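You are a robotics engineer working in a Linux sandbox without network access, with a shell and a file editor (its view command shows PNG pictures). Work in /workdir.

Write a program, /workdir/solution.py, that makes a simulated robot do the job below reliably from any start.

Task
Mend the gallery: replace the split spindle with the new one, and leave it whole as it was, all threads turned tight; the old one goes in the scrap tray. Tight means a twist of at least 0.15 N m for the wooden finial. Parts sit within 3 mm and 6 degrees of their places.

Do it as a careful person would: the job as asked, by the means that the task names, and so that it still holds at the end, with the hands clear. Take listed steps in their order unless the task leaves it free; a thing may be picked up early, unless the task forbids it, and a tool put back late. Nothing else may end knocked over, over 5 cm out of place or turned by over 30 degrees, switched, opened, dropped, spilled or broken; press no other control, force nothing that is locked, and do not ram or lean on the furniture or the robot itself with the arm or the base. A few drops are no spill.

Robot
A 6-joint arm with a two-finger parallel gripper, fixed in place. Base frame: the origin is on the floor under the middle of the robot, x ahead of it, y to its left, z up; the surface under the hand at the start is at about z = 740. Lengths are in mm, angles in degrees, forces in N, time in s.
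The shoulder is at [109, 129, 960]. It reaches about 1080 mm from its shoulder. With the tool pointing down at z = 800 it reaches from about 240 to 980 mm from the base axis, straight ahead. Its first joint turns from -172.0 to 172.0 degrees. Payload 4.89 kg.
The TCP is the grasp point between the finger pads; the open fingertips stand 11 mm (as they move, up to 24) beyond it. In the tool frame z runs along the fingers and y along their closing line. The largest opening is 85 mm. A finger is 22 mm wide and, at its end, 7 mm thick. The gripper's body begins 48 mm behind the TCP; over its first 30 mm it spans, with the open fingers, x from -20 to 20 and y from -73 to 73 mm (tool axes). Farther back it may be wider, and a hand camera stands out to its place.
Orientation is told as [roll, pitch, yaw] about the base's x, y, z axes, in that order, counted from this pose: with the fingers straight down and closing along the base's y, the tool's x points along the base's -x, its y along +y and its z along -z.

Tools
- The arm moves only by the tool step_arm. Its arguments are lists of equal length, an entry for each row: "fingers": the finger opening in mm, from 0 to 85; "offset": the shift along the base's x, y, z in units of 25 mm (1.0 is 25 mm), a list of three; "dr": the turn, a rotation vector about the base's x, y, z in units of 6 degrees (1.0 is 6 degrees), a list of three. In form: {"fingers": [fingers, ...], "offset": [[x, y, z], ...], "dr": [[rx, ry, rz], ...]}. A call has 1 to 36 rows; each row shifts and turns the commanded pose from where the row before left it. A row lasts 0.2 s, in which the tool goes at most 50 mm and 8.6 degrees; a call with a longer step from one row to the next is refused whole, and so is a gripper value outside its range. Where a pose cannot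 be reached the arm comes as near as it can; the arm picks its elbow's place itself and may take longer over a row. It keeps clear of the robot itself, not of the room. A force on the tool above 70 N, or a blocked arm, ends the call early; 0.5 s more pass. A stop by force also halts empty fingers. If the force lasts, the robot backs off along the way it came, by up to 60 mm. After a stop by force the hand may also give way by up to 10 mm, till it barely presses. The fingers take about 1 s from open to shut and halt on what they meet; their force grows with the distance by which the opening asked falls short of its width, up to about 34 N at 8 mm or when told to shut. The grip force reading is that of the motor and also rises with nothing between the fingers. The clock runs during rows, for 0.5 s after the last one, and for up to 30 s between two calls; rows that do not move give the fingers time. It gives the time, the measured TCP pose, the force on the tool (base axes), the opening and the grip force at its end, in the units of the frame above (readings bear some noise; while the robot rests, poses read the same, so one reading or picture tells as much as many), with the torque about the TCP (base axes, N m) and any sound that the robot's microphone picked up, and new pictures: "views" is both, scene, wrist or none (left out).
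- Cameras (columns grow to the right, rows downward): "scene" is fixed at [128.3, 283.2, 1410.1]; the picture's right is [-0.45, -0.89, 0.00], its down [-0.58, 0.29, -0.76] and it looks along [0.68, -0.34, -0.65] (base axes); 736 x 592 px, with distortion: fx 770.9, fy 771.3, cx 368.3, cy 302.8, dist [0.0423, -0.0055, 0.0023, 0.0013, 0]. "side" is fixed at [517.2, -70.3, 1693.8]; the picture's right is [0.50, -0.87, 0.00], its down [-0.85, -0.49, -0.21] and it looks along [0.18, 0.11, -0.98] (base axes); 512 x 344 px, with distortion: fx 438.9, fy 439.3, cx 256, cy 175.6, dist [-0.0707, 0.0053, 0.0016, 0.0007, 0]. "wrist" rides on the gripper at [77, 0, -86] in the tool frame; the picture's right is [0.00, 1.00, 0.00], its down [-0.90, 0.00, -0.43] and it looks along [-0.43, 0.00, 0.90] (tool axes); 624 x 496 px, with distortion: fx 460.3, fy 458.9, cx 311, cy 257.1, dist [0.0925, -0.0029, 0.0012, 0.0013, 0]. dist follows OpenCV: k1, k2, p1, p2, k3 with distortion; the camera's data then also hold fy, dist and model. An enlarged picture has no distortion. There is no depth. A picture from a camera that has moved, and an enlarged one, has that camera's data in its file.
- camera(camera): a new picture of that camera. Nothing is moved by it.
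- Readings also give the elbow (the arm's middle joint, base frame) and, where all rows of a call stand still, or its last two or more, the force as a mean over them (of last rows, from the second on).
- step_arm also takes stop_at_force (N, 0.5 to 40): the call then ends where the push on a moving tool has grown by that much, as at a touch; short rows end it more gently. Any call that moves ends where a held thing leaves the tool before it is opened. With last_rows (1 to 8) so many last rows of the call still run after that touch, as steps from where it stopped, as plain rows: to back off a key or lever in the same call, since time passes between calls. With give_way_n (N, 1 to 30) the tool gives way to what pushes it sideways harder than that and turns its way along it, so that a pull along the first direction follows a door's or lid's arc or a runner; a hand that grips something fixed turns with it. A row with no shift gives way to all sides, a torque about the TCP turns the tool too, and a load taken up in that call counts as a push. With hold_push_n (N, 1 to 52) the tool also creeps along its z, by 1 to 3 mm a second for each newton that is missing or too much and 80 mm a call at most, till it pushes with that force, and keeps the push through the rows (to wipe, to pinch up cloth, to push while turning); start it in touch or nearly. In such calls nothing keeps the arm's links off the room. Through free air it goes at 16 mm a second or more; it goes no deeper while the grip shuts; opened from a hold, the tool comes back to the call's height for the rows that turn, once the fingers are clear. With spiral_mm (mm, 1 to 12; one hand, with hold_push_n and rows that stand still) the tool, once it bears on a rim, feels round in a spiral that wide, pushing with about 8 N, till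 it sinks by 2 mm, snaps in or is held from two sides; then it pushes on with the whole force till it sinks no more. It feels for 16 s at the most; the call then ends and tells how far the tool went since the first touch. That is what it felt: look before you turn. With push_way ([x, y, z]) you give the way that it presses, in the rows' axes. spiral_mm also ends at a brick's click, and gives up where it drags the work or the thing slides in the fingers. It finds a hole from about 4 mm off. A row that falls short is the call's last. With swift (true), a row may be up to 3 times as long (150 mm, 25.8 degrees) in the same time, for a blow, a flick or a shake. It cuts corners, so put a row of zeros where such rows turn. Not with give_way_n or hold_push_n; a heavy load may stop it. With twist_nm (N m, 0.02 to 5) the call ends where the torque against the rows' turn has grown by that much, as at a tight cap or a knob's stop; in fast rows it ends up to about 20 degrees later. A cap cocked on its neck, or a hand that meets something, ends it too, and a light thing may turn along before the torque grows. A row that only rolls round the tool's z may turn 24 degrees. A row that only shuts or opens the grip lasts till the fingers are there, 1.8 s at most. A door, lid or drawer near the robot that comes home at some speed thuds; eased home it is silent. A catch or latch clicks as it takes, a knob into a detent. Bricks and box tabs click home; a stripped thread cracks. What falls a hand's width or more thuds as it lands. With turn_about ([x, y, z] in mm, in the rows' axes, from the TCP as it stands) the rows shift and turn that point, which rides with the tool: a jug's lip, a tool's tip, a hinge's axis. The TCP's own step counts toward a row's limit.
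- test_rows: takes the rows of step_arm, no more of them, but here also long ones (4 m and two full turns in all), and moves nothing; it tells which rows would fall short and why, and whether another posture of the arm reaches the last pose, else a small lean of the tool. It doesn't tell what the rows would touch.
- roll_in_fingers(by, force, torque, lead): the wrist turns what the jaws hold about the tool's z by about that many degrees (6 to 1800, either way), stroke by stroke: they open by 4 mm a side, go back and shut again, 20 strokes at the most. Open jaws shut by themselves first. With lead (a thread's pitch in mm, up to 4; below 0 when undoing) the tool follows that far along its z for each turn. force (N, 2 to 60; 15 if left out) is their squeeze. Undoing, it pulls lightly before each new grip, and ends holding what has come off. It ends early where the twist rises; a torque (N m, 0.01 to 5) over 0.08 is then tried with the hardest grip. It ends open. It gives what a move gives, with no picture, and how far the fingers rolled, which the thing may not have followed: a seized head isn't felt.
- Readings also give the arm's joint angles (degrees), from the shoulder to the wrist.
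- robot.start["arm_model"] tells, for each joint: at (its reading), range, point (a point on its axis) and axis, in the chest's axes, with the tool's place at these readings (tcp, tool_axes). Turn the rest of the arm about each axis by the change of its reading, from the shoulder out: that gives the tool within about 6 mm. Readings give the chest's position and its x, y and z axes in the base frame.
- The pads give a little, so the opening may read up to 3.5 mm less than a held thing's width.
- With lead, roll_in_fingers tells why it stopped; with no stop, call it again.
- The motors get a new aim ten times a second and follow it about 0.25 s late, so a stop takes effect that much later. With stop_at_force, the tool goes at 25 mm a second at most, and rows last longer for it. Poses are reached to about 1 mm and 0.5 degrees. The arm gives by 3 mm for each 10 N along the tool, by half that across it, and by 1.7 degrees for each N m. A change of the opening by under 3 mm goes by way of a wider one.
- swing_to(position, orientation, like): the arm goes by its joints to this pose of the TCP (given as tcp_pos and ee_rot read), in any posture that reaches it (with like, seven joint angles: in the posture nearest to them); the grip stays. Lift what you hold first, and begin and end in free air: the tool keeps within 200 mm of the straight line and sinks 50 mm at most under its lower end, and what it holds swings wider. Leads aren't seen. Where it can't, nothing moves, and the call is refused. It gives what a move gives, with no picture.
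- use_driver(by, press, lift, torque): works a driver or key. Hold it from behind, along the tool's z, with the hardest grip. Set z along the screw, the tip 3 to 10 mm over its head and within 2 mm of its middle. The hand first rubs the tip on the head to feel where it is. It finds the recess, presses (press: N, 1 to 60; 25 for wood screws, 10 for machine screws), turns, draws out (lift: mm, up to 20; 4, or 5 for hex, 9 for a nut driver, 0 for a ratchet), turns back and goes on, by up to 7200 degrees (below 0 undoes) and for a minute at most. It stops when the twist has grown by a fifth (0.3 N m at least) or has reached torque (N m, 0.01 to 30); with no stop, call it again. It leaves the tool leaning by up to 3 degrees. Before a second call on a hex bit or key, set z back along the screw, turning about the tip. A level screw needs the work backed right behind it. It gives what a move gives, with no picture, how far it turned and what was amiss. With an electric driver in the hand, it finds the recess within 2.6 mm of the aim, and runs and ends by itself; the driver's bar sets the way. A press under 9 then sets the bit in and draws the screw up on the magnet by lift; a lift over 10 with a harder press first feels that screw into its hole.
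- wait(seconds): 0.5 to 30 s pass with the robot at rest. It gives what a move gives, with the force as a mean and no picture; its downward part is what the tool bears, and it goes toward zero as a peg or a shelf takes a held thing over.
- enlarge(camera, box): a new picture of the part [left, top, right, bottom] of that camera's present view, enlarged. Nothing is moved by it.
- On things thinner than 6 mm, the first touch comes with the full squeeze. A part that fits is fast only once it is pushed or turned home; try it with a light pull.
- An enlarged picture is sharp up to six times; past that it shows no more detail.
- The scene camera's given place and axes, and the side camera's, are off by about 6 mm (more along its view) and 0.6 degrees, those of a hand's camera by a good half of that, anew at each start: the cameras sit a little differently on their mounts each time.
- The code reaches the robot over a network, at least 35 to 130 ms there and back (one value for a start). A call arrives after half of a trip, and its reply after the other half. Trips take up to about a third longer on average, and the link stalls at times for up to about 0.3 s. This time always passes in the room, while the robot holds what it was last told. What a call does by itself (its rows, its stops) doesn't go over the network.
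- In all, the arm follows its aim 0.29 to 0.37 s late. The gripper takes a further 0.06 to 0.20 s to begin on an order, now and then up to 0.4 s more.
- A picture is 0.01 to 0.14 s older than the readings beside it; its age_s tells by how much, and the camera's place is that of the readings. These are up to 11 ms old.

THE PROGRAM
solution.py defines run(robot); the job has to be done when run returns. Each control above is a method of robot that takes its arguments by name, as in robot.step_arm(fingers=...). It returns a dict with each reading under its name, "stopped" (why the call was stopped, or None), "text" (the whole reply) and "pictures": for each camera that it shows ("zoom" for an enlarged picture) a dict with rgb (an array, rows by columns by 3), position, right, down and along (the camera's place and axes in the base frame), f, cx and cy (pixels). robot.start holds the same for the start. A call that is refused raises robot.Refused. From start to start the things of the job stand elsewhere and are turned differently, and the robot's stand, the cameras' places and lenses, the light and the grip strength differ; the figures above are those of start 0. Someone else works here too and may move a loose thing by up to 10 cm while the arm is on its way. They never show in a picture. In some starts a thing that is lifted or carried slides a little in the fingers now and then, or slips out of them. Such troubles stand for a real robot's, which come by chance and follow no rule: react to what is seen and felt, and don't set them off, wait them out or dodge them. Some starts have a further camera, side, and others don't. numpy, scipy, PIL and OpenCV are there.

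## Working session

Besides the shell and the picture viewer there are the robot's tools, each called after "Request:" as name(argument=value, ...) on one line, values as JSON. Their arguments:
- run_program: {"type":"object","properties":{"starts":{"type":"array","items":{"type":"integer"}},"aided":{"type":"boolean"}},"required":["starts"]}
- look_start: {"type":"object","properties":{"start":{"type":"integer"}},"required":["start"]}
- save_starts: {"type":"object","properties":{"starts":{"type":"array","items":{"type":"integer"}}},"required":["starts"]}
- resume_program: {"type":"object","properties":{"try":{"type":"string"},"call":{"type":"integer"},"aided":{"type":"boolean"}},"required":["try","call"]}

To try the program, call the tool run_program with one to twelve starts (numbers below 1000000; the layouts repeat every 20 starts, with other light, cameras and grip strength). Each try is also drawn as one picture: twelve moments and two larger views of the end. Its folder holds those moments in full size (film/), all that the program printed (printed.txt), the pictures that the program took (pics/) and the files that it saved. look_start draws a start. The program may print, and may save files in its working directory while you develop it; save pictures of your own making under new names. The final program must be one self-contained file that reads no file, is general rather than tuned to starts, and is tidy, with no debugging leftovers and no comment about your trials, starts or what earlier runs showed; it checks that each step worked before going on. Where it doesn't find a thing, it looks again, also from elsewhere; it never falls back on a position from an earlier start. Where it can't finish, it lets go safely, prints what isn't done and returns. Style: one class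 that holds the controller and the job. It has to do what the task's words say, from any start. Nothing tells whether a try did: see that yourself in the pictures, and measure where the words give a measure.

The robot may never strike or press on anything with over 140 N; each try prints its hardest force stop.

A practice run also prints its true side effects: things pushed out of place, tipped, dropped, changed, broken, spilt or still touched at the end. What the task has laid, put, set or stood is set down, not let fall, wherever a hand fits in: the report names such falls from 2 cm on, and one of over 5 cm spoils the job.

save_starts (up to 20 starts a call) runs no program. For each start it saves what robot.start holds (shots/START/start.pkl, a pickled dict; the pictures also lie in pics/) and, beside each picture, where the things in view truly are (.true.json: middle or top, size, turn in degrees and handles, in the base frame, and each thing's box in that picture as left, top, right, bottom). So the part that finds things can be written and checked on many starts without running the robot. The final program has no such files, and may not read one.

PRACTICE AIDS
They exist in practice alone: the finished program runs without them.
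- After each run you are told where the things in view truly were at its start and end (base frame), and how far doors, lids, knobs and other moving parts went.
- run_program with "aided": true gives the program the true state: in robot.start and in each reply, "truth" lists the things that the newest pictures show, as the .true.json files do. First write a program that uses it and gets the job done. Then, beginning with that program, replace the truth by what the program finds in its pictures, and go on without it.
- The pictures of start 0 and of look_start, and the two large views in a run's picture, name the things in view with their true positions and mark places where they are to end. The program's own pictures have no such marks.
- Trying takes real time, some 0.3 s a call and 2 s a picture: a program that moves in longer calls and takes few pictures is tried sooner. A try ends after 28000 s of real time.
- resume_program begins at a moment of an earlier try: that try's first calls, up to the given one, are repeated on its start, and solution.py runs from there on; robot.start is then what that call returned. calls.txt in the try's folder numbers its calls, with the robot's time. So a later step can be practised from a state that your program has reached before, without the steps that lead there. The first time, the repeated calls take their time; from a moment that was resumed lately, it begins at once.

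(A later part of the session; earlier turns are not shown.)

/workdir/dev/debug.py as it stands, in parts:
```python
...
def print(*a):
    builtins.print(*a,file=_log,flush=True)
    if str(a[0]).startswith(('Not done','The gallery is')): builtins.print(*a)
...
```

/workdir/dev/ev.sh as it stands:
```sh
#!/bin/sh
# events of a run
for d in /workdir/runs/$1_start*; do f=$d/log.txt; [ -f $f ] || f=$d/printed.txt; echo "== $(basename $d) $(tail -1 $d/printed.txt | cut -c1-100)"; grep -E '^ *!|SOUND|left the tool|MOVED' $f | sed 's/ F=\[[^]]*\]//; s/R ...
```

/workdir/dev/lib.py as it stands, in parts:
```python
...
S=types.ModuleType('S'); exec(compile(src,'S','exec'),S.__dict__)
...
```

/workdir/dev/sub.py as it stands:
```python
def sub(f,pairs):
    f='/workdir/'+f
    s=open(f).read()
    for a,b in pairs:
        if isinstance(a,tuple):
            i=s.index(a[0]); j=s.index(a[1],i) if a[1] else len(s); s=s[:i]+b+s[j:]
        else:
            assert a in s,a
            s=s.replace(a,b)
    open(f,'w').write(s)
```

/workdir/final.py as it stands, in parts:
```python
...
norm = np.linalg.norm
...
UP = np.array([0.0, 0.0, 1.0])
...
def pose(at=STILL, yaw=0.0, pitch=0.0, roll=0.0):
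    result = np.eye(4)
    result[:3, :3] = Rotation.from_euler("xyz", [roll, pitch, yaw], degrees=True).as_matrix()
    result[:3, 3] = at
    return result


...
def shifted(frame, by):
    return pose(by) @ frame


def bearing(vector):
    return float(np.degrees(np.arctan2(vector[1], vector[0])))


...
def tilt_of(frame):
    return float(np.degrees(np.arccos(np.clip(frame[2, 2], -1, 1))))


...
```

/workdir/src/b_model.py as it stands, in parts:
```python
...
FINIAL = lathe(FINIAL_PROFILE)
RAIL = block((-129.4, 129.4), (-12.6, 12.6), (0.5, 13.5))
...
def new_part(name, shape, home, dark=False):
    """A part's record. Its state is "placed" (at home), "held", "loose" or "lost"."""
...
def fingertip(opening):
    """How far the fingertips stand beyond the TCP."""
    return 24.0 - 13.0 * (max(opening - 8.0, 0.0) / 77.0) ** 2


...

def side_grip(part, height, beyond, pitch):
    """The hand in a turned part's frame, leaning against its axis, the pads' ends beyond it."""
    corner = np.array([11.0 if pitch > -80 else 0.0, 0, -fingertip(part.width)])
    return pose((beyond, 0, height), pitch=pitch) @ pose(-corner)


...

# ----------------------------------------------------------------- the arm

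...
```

```bash
cd /workdir && ls runs | tail -30; nproc; free -g | head -2; sh dev/ev.sh 017 12; cat runs/017_start101/log.txt | cut -c1-200 | head -120
```

```text
009_start0
010_start0
011_start0
012_start0
014_start0
014_start11
014_start15
014_start6
015_start0
015_start16
015_start6
015_start9
016_start0
016_start12
016_start16
016_start2
016_start6
016_start9
017_start101
017_start103
017_start104
017_start105
017_start107
017_start108
017_start110
017_start111
017_start112
017_start115
017_start117
017_start119
2
               total        used        free      shared  buff/cache   available
Mem:               3           0           3           0           0           3
== 017_start101 The gallery is mended.
== 017_start103 The gallery is mended.
!put_home['hand rail'] t=573.6 call=269 hand=[  21.7 -100.5   69.3] y-0.2 t7.6 o=39.1 ("the hand rail doesn't go in")
== 017_start104 The gallery is mended.
== 017_start105 The gallery is mended.
== 017_start107 The gallery is mended.
== 017_start108 Not done: screw on the left finial; screw on the right finial
      STOP step_arm stopped in row 11: the held thing left the tool; the commanded pose is now the measured one
      SOUND ['heard: thud']
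 !start_thread['left finial'] t=484.9 call=276 hand=[-108.5  -25.7  174.1] y-152.9 t0.2 o=0.0 ('the left finial slipped from the fingers')
!screw_on['left finial'] t=484.9 call=276 hand=[-108.5  -25.7  174.1] y-152.9 t0.2 o=0.0 ('the left finial slipped from the fingers')
 !pick['left finial'] t=496.7 call=285 hand=[-108.4  -68.4  198.9] y90.0 t0.2 o=85.3 ('there is no room to take the left finial')
!screw_on['left finial'] t=496.7 call=285 hand=[-108.4  -68.4  198.9] y90.0 t0.2 o=85.3 ('there is no room to take the left finial')
 !pick['left finial'] t=506.0 call=294 hand=[ -74.8 -137.8  199.7] y90.0 t0.3 o=85.3 ('there is no room to take the left finial')
!screw_on['left finial'] t=506.0 call=294 hand=[ -74.8 -137.8  199.7] y90.0 t0.3 o=85.3 ('there is no room to take the left finial')
 !pick['left finial'] t=517.2 call=303 hand=[-63.2 -69.9 103.3] y-4.9 t54.6 o=85.3 ('a move fell short: stopped in row 3: the force on the tool passed its limit at 70 N (the readings are fro
!screw_on['left finial'] t=517.2 call=303 hand=[-63.2 -69.9 103.3] y-4.9 t54.6 o=85.3 ('a move fell short: stopped in row 3: the force on the tool passed its limit at 70 N (the readings are 
 !pick['left finial'] t=528.5 call=312 hand=[ -73.2 -139.4  197.7] y90.2 t0.4 o=85.3 ('there is no room to take the left finial')
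!screw_on['left finial'] t=528.5 call=312 hand=[ -73.2 -139.4  197.7] y90.2 t0.4 o=85.3 ('there is no room to take the left finial')
== 017_start110 The gallery is mended.
== 017_start111 The gallery is mended.
== 017_start112 The gallery is mended.
== 017_start115 The gallery is mended.
== 017_start117 The gallery is mended.
== 017_start119 The gallery is mended.
      fit share=0.94 moved=[-1.3  0.3  0.2] turn=[ 0.   0.  -0.3]
      fit share=0.98 moved=[-0.5 -0.1  0.3] turn=[0.8 0.2 0.7]
      fit share=0.98 moved=[-0.   0.2  0.3] turn=[0.8 0.2 1.1]
      fit share=0.98 moved=[-0.   0.3  0.3] turn=[0.8 0.2 0.9]
      fit share=0.97 moved=[ 0.2 -0.8 -0.3] turn=[ 0.  0. -0.]
  measure['new spindle', '', ''] t=34.0 call=25 hand=[-160.5 -190.   199.4] y90.1 t0.2 o=85.3 F=[ 0.5 -0.6  0.1] r=True pose=[-160.  -120.3    7.8] y1.0 t0.0 loose cpu=0.9
 locate['new spindle', ''] t=34.0 call=25 hand=[-160.5 -190.   199.4] y90.1 t0.2 o=85.3 F=[ 0.5 -0.6  0.1] r= pose=[-160.  -120.3    7.8] y1.0 t0.0 loose cpu=1.3
 find_tray[] t=39.1 call=29 hand=[155.6 -64.5 260.4] y89.9 t0.1 o=85.3 F=[1.2 0.2 0. ] r= [150. -83.   0.] y93.1 t0.0 cpu=1.0
survey[] t=39.1 call=29 hand=[155.6 -64.5 260.4] y89.9 t0.1 o=85.3 F=[1.2 0.2 0. ] r= G=[270.4 654.8 740.2] -0.10 mount=[-77.7  -2.4  86.3] table=[-210.  -210.    -0.2] cpu=5.4
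find_tray[] t=41.9 call=32 hand=[149.6 -82.8 189.3] y89.9 t0.1 o=85.3 F=[-0.7  0.2 -1. ] r= [150.  -85.5   0. ] y94.6 t0.0 cpu=0.5
     roll 334 dz=0.9 F=[-0.9  0.1  5.2] T=-0.04 j6=-167.4 
 comes_free[] t=63.2 call=42 hand=[-109.7    0.3  151.8] y-123.1 t0.4 o=23.5 F=[-0.1 -2.   0.9] r=False  cpu=0.0
     roll 334 dz=0.8 F=[-3.2 -2.4  3.7] T=-0.01 j6=-167.3 
 comes_free[] t=76.5 call=49 hand=[-110.3   -0.   151.8] y-123.1 t0.1 o=23.3 F=[-3.4 -2.7  2.5] r=False  cpu=0.0
     roll 334 dz=0.8 F=[-0.8  0.3  2.2] T=-0.04 j6=-167.2 
 comes_free[] t=90.7 call=56 hand=[-109.7    0.5  152.6] y-123.0 t0.3 o=23.1 F=[1.7 1.9 2.9] r=False  cpu=0.0
     roll 334 dz=1.2 F=[-0.3 -0.2  2.5] T=-0.05 j6=-167.2 
 comes_free[] t=104.4 call=63 hand=[-110.1    0.3  152.2] y-123.3 t0.1 o=23.7 F=[-0.3 -2.8 -0.2] r=False  cpu=0.0
     roll 334 dz=0.8 F=[-1.4  3.2  1.8] T=-0.02 j6=-167.4 
 comes_free[] t=118.1 call=70 hand=[-110.1   -0.1  152.3] y-123.2 t0.2 o=23.6 F=[-1.  -1.   1.6] r=False  cpu=0.0
     roll 334 dz=1.0 F=[ 0.3 -0.4  2.2] T=-0.01 j6=-166.8 
 comes_free[] t=130.3 call=76 hand=[-109.7    0.4  152.6] y-123.4 t0.2 o=23.4 F=[ 0.2 -1.5  2.1] r=False  cpu=0.0
     roll 334 dz=0.4 F=[-1.4  0.7  2. ] T=0.02 j6=-167.0 
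 comes_free[] t=145.7 call=84 hand=[-108.9    0.4  161.8] y-123.5 t0.1 o=23.6 F=[ 0.  -0.1 -0. ] r=True  cpu=0.0
unscrew['left finial'] t=147.0 call=85 hand=[-110.1   -0.2  174. ] y-123.5 t0.2 o=23.6 F=[-1.1  0.2  1.2] r=  cpu=0.2
      held truth wooden finial [ 1.3 -0.4 -1.7] 0 0
      fit share=0.64 moved=[-0.1  0.5 -2.3] turn=[0.8 0.8 0. ]
 check_grip[] t=152.8 call=88 hand=[-101.4 -161.2   78.8] y135.2 t0.2 o=23.6 F=[0.3 0.4 0.2] r= pose=[-101.5 -161.1   49.8] y135.2 t0.2 held cpu=0.1
 touch[53, 3] t=157.9 call=90 hand=[-100.6 -160.    30.8] y135.2 t0.1 o=23.6 F=[-0.4  0.2  0.5] r=True  cpu=0.0
 let_go[] t=160.8 call=92 hand=[ -99.7 -159.8   75.8] y135.2 t0.2 o=37.3 F=[-0.7 -0.5  1. ] r=  cpu=0.0
park['left finial'] t=160.8 call=92 hand=[ -99.7 -159.8   75.8] y135.2 t0.2 o=37.3 F=[-0.7 -0.5  1. ] r=  cpu=0.8
find_tray[] t=164.5 call=95 hand=[148.7 -84.1 188.1] y89.8 t0.2 o=85.2 F=[ 0.1 -0.8  0.2] r= [150.  -85.5   0. ] y94.6 t0.0 cpu=0.7
     roll 334 dz=0.5 F=[ 4.3 -3.7  0.7] T=-0.03 j6=-166.7 
 comes_free[] t=184.8 call=104 hand=[109.9   0.3 151.4] y-139.6 t0.1 o=23.7 F=[ 4.6 -6.   3.7] r=False  cpu=0.0
     roll 334 dz=0.6 F=[ 0.5 -2.9  2.3] T=0.02 j6=-166.9 
 comes_free[] t=198.9 call=111 hand=[109.9   0.5 151.2] y-139.4 t0.2 o=23.9 F=[ 3.1 -2.3  0.8] r=False  cpu=0.0
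     roll 334 dz=0.8 F=[3.4 0.1 2.3] T=-0.01 j6=-166.9 
 comes_free[] t=211.4 call=117 hand=[109.9   0.3 151.5] y-139.4 t0.1 o=24.0 F=[ 3.6 -0.1 -0.3] r=False  cpu=0.0
     roll 334 dz=1.2 F=[ 3.9 -3.4  4. ] T=-0.02 j6=-166.7 
 comes_free[] t=225.4 call=124 hand=[110.2   0.7 152.8] y-139.6 t0.3 o=23.8 F=[ 2.  -1.8  3.9] r=False  cpu=0.0
     roll 334 dz=0.8 F=[ 3.6 -0.9  2. ] T=-0.03 j6=-166.7 
 comes_free[] t=239.3 call=131 hand=[110.    0.5 151.8] y-139.6 t0.1 o=23.3 F=[ 1.7 -4.1  1.9] r=False  cpu=0.0
     roll 334 dz=0.8 F=[ 0.  -3.3  3. ] T=0.0 j6=-166.6 
 comes_free[] t=251.9 call=137 hand=[109.9   0.1 151.9] y-139.8 t0.3 o=23.2 F=[ 5.  -0.1  1.1] r=False  cpu=0.0
     roll 334 dz=0.5 F=[ 3.3 -1.   1.6] T=0.02 j6=-167.0 
 comes_free[] t=267.8 call=145 hand=[108.6   0.9 160.7] y-139.4 t0.2 o=23.1 F=[-0.2  0.3 -0.3] r=True  cpu=0.0
unscrew['right finial'] t=269.1 call=146 hand=[109.3   0.4 173.1] y-139.4 t0.1 o=23.1 F=[-0.7 -0.6 -0.8] r=  cpu=0.2
      held truth wooden finial [-0.3 -0.4 -2.6] 0 0
      fit share=0.85 moved=[ 0.1 -0.3 -1.4] turn=[-0.7  0.   0. ]
 check_grip[] t=275.5 call=149 hand=[ 170.5 -159.2   79.8] y90.1 t0.0 o=23.1 F=[ 0.3 -0.3  0.6] r= pose=[ 170.5 -159.2   50.8] y90.1 t0.0 held cpu=0.1
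 touch[53, 3] t=280.6 call=151 hand=[ 170.2 -158.7   31. ] y90.1 t0.1 o=23.1 F=[ 1.  -0.4  1. ] r=True  cpu=0.0
 let_go[] t=283.7 call=153 hand=[ 170.3 -159.4   75.6] y90.1 t0.0 o=36.7 F=[0.7 0.4 0. ] r=  cpu=0.0
park['right finial'] t=283.7 call=153 hand=[ 170.3 -159.4   75.6] y90.1 t0.0 o=36.7 F=[0.7 0.4 0. ] r=  cpu=0.8
find_tray[] t=286.4 call=156 hand=[150.3 -85.2 189.4] y90.1 t0.1 o=85.2 F=[-1.1  0.4 -0.5] r= [148.5 -85.5   0. ] y94.6 t0.0 cpu=0.6
pick['hand rail'] t=300.2 call=163 hand=[ -0.9   1.4 150.6] y0.1 t0.3 o=26.2 F=[ 0.3  0.9 -1. ] r= pose=[ -0.3   1.5 126.6] y0.1 t0.3 held cpu=0.2
      held truth gallery hand rail [-0.1 -0.3 -0.8] 0 0
      fit share=1.00 moved=[ 0.  -0.2 -0.3] turn=[-0.   0.6  0. ]
check_grip[] t=300.2 call=164 hand=[ -0.9   1.4 150.6] y0.1 t0.3 o=26.2 F=[ 0.3  0.9 -1. ] r= pose=[ -0.3   1.5 126.6] y0.1 t0.3 held cpu=0.1
      held truth gallery hand rail [ 0.5 -0.3 -0.4] 0 0
      fit share=1.00 moved=[-0.1 -0.2 -0.5] turn=[0.2 0.5 0. ]
 check_grip[] t=305.2 call=168 hand=[  10.  -141.2   74.2] y-20.1 t0.1 o=26.2 F=[ 0.6 -0.3 -0.2] r= pose=[  10.5 -141.3   50.2] y-20.1 t0.1 held cpu=0.1
 touch[53, 3] t=310.5 call=170 hand=[  10.4 -138.9   24.1] y-20.1 t0.1 o=26.2 F=[-0.4  0.6  0. ] r=True  cpu=0.0
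 let_go[] t=313.4 call=172 hand=[   9.2 -139.9   69. ] y-20.1 t0.1 o=39.1 F=[-0.1  0.5 -0.4] r=  cpu=0.0
park['hand rail'] t=313.4 call=172 hand=[   9.2 -139.9   69. ] y-20.1 t0.1 o=39.1 F=[-0.1  0.5 -0.4] r=  cpu=0.6
 pick['split spindle'] t=324.6 call=179 hand=[-48.8   0.5 118.4] y-0.0 t45.1 o=12.5 F=[-0.1  0.3  0. ] r= pose=[-36.3   0.6  35.3] y0.1 t0.1 held cpu=0.3
      held truth split spindle [-0.4 -0.4 -0.4] 0 0
      fit share=0.64 moved=[ 0.8 -0.2 -0.7] turn=[0.  0.6 0. ]
 check_grip[] t=324.6 call=180 hand=[-48.8   0.5 118.4] y-0.0 t45.1 o=12.5 F=[-0.1  0.3  0. ] r= pose=[-36.3   0.6  35.3] y0.1 t0.1 held cpu=0.1
      held truth split spindle [ 0.2  0.4 -0.5] 45 45
 find_tray[] t=331.7 call=184 hand=[150.1 -86.4 190.3] y89.9 t0.3 o=12.5 F=[ 0.  -0.1  0.5] r= [150.  -85.5   0. ] y93.1 t0.0 cpu=0.9
 touch[40, 3] t=342.8 call=188 hand=[117.5 -87.   40.1] y-176.8 t30.1 o=12.5 F=[0.7 0.3 0.4] r=True  cpu=0.0
 let_go[] t=345.7 call=190 hand=[117.8 -87.4  85.3] y-176.8 t30.1 o=26.3 F=[ 0.6  0.4 -0.3] r=  cpu=0.0
      fit share=0.96 moved=[-2.5 -1.1 -7.6] turn=[  0.5 -14.8   0.2]
      fit share=0.97 moved=[ 0.6 -1.2  4.1] turn=[-0.5 -0.7 -0.3]
      fit share=0.96 moved=[-0.3 -2.2  4.1] turn=[-0.3 -0.6 -0.4]
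  measure['split spindle', '', ''] t=353.6 call=197 hand=[ 151.6 -152.   201. ] y90.0 t0.1 o=85.2 F=[-0.2  0.4 -0.7] r=True pose=[193.5 -83.7  11.4] y-28.4 t90.6 loose cpu=1.1
 locate['split spindle'] t=353.6 call=197 hand=[ 151.6 -152.   201. ] y90.0 t0.1 o=85.2 F=[-0.2  0.4 -0.7] r= pose=[193.5 -83.7  11.4] y-28.4 t90.6 loose cpu=1.1
 find_tray[] t=356.8 call=200 hand=[150.5 -82.7 191. ] y90.0 t0.1 o=85.2 F=[-1.   1.4 -0.7] r= [150.  -87.5   0. ] y95.6 t0.0 cpu=0.8
scrap['split spindle'] t=356.8 call=200 hand=[150.5 -82.7 191. ] y90.0 t0.1 o=85.2 F=[-1.   1.4 -0.7] r=  cpu=3.9
      fit share=0.98 moved=[ 0.2  0.5 -0.9] turn=[0.6 0.1 1.2]
      fit share=0.98 moved=[-0.3  0.6 -0.9] turn=[0.6 0.1 2.2]
      fit share=0.98 moved=[-0.   0.7 -0.9] turn=[0.6 0.1 1.7]
      fit share=0.97 moved=[ 0.  -0.6 -0.1] turn=[ 0.  0. -0.]
  measure['new spindle', '', ''] t=364.1 call=207 hand=[-160.  -189.9  201.1] y89.9 t0.1 o=85.2 F=[ 0.8 -0.4  0.7] r=True pose=[-159.8 -119.9    6.8] y2.2 t0.0 loose cpu=1.0
 locate['new spindle'] t=364.1 call=207 hand=[-160.  -189.9  201.1] y89.9 t0.1 o=85.2 F=[ 0.8 -0.4  0.7] r= pose=[-159.8 -119.9    6.8] y2.2 t0.0 loose cpu=1.0
 pick['new spindle'] t=375.7 call=215 hand=[-159.6 -119.1  112. ] y89.9 t0.1 o=13.0 F=[ 0.  -0.9 -0.9] r= pose=[-159.7 -120.2   23.8] y89.9 t0.1 held cpu=0.4
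      held truth spindle [ 0.2 -0.5  1. ] 0 0
      fit share=0.84 moved=[-0.1 -0.4  1.3] turn=[ 0. -0. -0.]
 check_grip[] t=375.7 call=216 hand=[-159.6 -119.1  112. ] y89.9 t0.1 o=13.0 F=[ 0.  -0.9 -0.9] r= pose=[-159.7 -120.2   23.8] y89.9 t0.1 held cpu=0.1
      held truth spindle [-0.1 -0.1  0.8] 0 0
      fit share=0.89 moved=[-0.   0.2 -0.4] turn=[ 0.1 -0.  -0. ]
 check_grip[] t=381.0 call=220 hand=[-34.4   2.4 143.2] y89.9 t0.1 o=13.0 F=[ 0.1  0.2 -0.8] r= pose=[-34.5   1.3  55. ] y89.9 t0.1 held cpu=0.2
 touch[33.0, 5] t=385.7 call=222 hand=[-35.4   1.5 104. ] y89.9 t0.1 o=13.0 F=[-0.9 -0.6  0.5] r=True  cpu=0.0
 press[8, 3] t=403.1 call=223 hand=[-34.6   2.6 102.4] y89.3 t0.7 o=12.1 F=[-2.8 -0.4  7.9] r=  cpu=0.0
 let_go[] t=406.4 call=225 hand=[-32.7   1.4 144. ] y90.1 t0.2 o=26.5 F=[ 0.5 -0.1 -0.1] r=  cpu=0.0
      fit share=1.00 moved=[ 0.3  0.6 -0.6] turn=[-0.  -0.1 -0. ]
 check_home['new spindle'] t=411.6 call=230 hand=[  3.3 -99.7 149.5] y90.1 t44.9 o=85.4 F=[ 0.  -0.5  0.3] r= pose=[-36.   0.  17.] y-0.0 t0.0 placed cpu=0.2
put_home['new spindle'] t=411.6 call=230 hand=[  3.3 -99.7 149.5] y90.1 t44.9 o=85.4 F=[ 0.  -0.5  0.3] r=  cpu=2.0
      fit share=1.00 moved=[ 0.4  0.  -1.1] turn=[-0.3  0.2 -0.1]
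      fit share=1.00 moved=[ 0.3  0.  -0.8] turn=[-0.3  0.3  0.1]
      fit share=1.00 moved=[ 0.2  0.5 -0.8] turn=[-0.1  0.3  0.1]
      fit share=0.99 moved=[-0.   0.1 -0.2] turn=[ 0.   0.  -0.1]
  measure['hand rail', '', ''] t=418.0 call=237 hand=[  13.  -211.1  200.9] y90.1 t0.2 o=85.4 F=[0.9 0.9 0.5] r=True pose=[  11.3 -138.9   -1.2] y-20.2 t0.0 loose cpu=0.6
 locate['hand rail'] t=418.0 call=237 hand=[  13.  -211.1  200.9] y90.1 t0.2 o=85.4 F=[0.9 0.9 0.5] r= pose=[  11.3 -138.9   -1.2] y-20.2 t0.0 loose cpu=0.6
 pick['hand rail'] t=432.6 call=245 hand=[  11.5 -139.1   47.3] y-20.3 t0.1 o=26.0 F=[ 0.   0.2 -0.8] r= pose=[  10.8 -138.9   22.6] y-20.3 t0.1 held cpu=0.2
      held truth gallery hand rail [-0.9 -0.2  1.2] 0 0
      fit share=1.00 moved=[-0.1 -0.3  1.5] turn=[ 0.1  0.4 -0. ]
 check_grip[] t=432.6 call=246 hand=[  11.5 -139.1   47.3] y-20.3 t0.1 o=26.0 F=[ 0.   0.2 -0.8] r= pose=[  10.8 -138.9   22.6] y-20.3 t0.1 held cpu=0.1
      held truth gallery hand rail [-0.1 -0.1  0.9] 0 0
      fit share=1.00 moved=[ 0.  -0.4  1.9] turn=[-0.   0.3  0. ]
 check_grip[] t=436.4 call=249 hand=[  0.5  -0.7 173.6] y0.3 t0.2 o=26.0 F=[ 0.1  0.8 -0.7] r= pose=[ -0.3  -0.7 148.9] y0.3 t0.2 held cpu=0.1
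 touch[42.0, 5] t=441.7 call=251 hand=[  1.7   0.6 124.7] y0.1 t0.1 o=26.0 F=[ 0.7 -0.1  0.9] r=True  cpu=0.0
 press[8, 3] t=459.0 call=252 hand=[ -0.1   1.1 123.9] y0.3 t1.8 o=26.0 F=[-0.9 -0.   6.4] r=  cpu=0.0
 let_go[] t=462.5 call=254 hand=[ -1.5   3.  165.7] y1.3 t1.8 o=39.4 F=[-0.5 -0.4  0. ] r=  cpu=0.0
      fit share=0.88 moved=[ 0.4  0.9 -0.1] turn=[0.  0.1 0. ]
 check_home['hand rail'] t=469.1 call=259 hand=[ 70.  -99.5 148.9] y90.3 t45.0 o=84.9 F=[ 0.  -0.9 -0.2] r= pose=[  0.   0. 101.] y-0.0 t0.0 placed cpu=0.2
put_home['hand rail'] t=469.1 call=259 hand=[ 70.  -99.5 148.9] y90.3 t45.0 o=84.9 F=[ 0.  -0.9 -0.2] r=  cpu=1.2
      fit share=1.00 moved=[-0.5  0.4 -1.9] turn=[ 0.3  0.5 -0.4]
      fit share=1.00 moved=[-0.1  0.1  0. ] turn=[ 0.3  0.5 -0.2]
      fit share=1.00 moved=[ 0.3 -0.2  0.1] turn=[0.3 0.5 0.2]
```

View /workdir/start0/pics/000_scene.png

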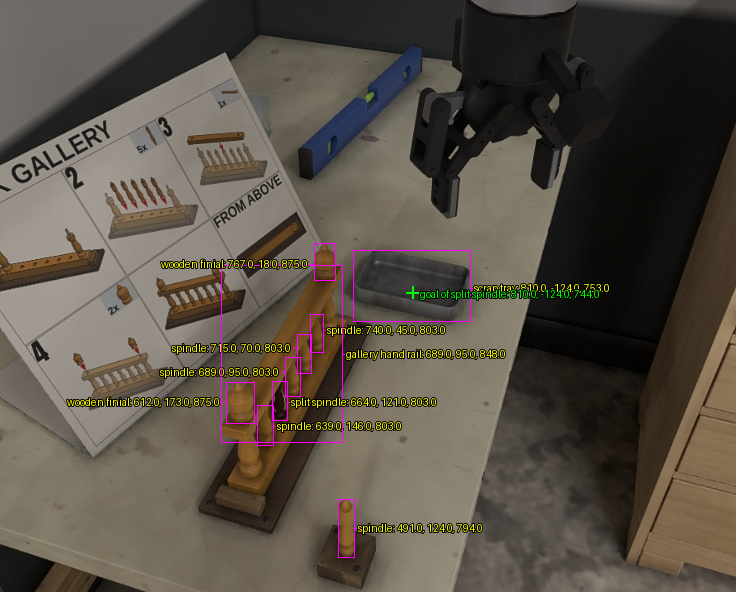

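View /workdir/m.png

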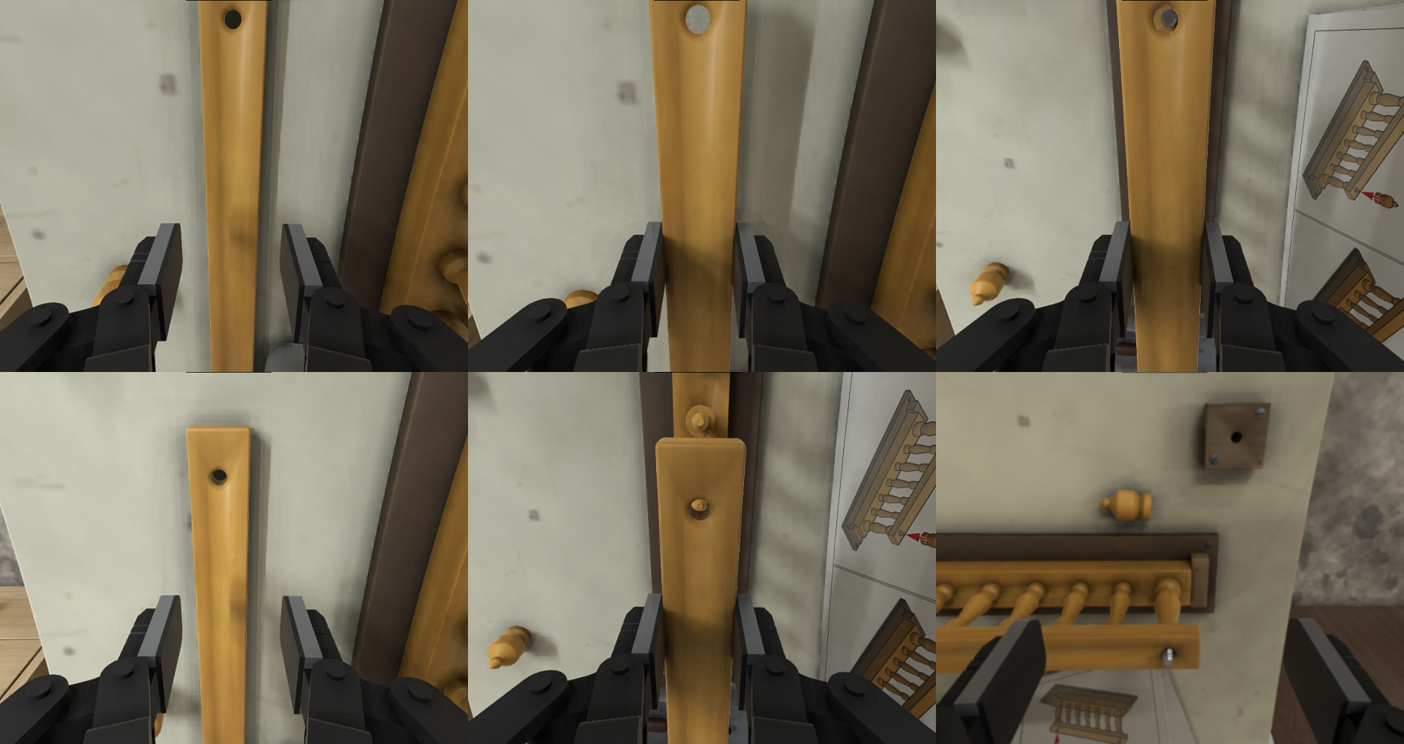

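```bash
cd /workdir && cp -r src dev/src_017 && cat > /tmp/e1.py <<'EOF'
import sys; sys.path.insert(0,'/workdir/dev')
from sub import sub
sub('src/b_model.py',[
(("def side_grip(","# ----------------------------------------------------------------- the arm"),
'''def grip_at(width, point, beyond, pitch=0.0, turn=0.0):
    """A grip: the width held and the hand in the part's frame, the pads' ends beyond a point."""
    corner = np.array([-11.0 * np.sign(np.sin(np.radians(2 * pitch)).round(1)), 0, 0])
    hand = pose(np.add(point, (beyond, 0, 0)), pitch=pitch) @ pose(UP * fingertip(width) - corner, turn)
    return SimpleNamespace(width=width, hand=hand)


def rail_grips(part):
    for lean in (0, 15, -15, 30, -30):
        for along in (-35, 0, -60, 35, 60, -90, 90):
            for turn in (0, 180):
                for roll, width, beyond in ((0, 26, 6.3), (180, 26, 6.3), (90, 14, 4), (-90, 14, 4)):
                    hand = (pose((0, 0, 7), turn, 0, roll) @ pose((along, 0, 0), pitch=lean)
                            @ pose(UP * (fingertip(width) - beyond + abs(lean) / 6)))
                    yield part.pose, SimpleNamespace(width=width, hand=hand)


def grips(part):
    """Ways to take a part as it rests, the best first: its pose, spun to suit, and the grip."""
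    if part.shape is RAIL:
        yield from rail_grips(part)
        return
    place, finial = part.pose[:3, 3], part.shape is FINIAL
    height = 20.0 if finial else 74.0
    if tilt_of(part.pose) < 12:
        top = SimpleNamespace(width=part.width, hand=pose((0, 0, 29 if finial else 87)))
        leaning = grip_at(part.width, (0, 0, height), 11, -45)
        for grip in (leaning, top) if part.dark else (top, leaning):
            for turn in sorted(range(-165, 181, 15), key=abs):
                yield pose(place, bearing(part.home[:, 0]) + 90 + turn), grip
        return
    frame = pose(place, bearing(part.pose[:, 2]), tilt_of(part.pose))
    beyond = part.radius - 2
    leaning = [grip_at(part.width, (0, 0, height), beyond, pitch) for pitch in (-35, -45)]
    square = [grip_at(part.width, (0, 0, height), beyond, -90, turn) for turn in (0, 180)]
    for grip in square + leaning if part.dark else leaning + square:
        yield frame, grip
    others = [grip_at(part.width, (0, 0, at), 4, pitch, turn) for pitch in (-90, -65, -115, -40, -140)
              for at in ((height,) if finial else (height, 32, 15)) for turn in (0, 180)]
    if finial:
        others += [grip_at(41, (0, 0, 20.5), 5, -90, turn) for turn in (90, -90)]
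    for spin in (0, 15, -15, 30, -30, 45, -45):
        for grip in others:
            yield frame @ pose(yaw=spin), grip


def backed(hand, by):
    """The hand drawn back, as nearly upward as the line of its fingers lets it."""
    way = UP - hand[:3, 1] * hand[2, 1]
    return shifted(hand, by * way / norm(way))


'''),
])
EOF
python /tmp/e1.py && python - <<'EOF'
import sys; sys.path.insert(0,'/workdir/dev')
from lib import *
exec(open('/workdir/dev/src_017/b_model.py').read().split('def side_grip')[1].split('def grips')[0].join(['def side_grip','']),S.__dict__)
p=S.new_part('f',S.FINIAL,np.eye(4))
for pitch in (-35,-45,-90,-135):
    print(S.side_grip(p,20,9.7,pitch)[:3,3], S.grip_at(23.5,(0,0,20),9.7,pitch).hand[:3,3])
EOF
```

```text
[-12.77   0.    32.92] [-12.77   0.    32.92]
[-14.68   0.    28.82] [-14.68   0.    28.82]
[-13.77   0.    20.  ] [-13.77   0.    20.  ]
[-6.9  0.   3.4] [-14.68   0.    11.18]
```

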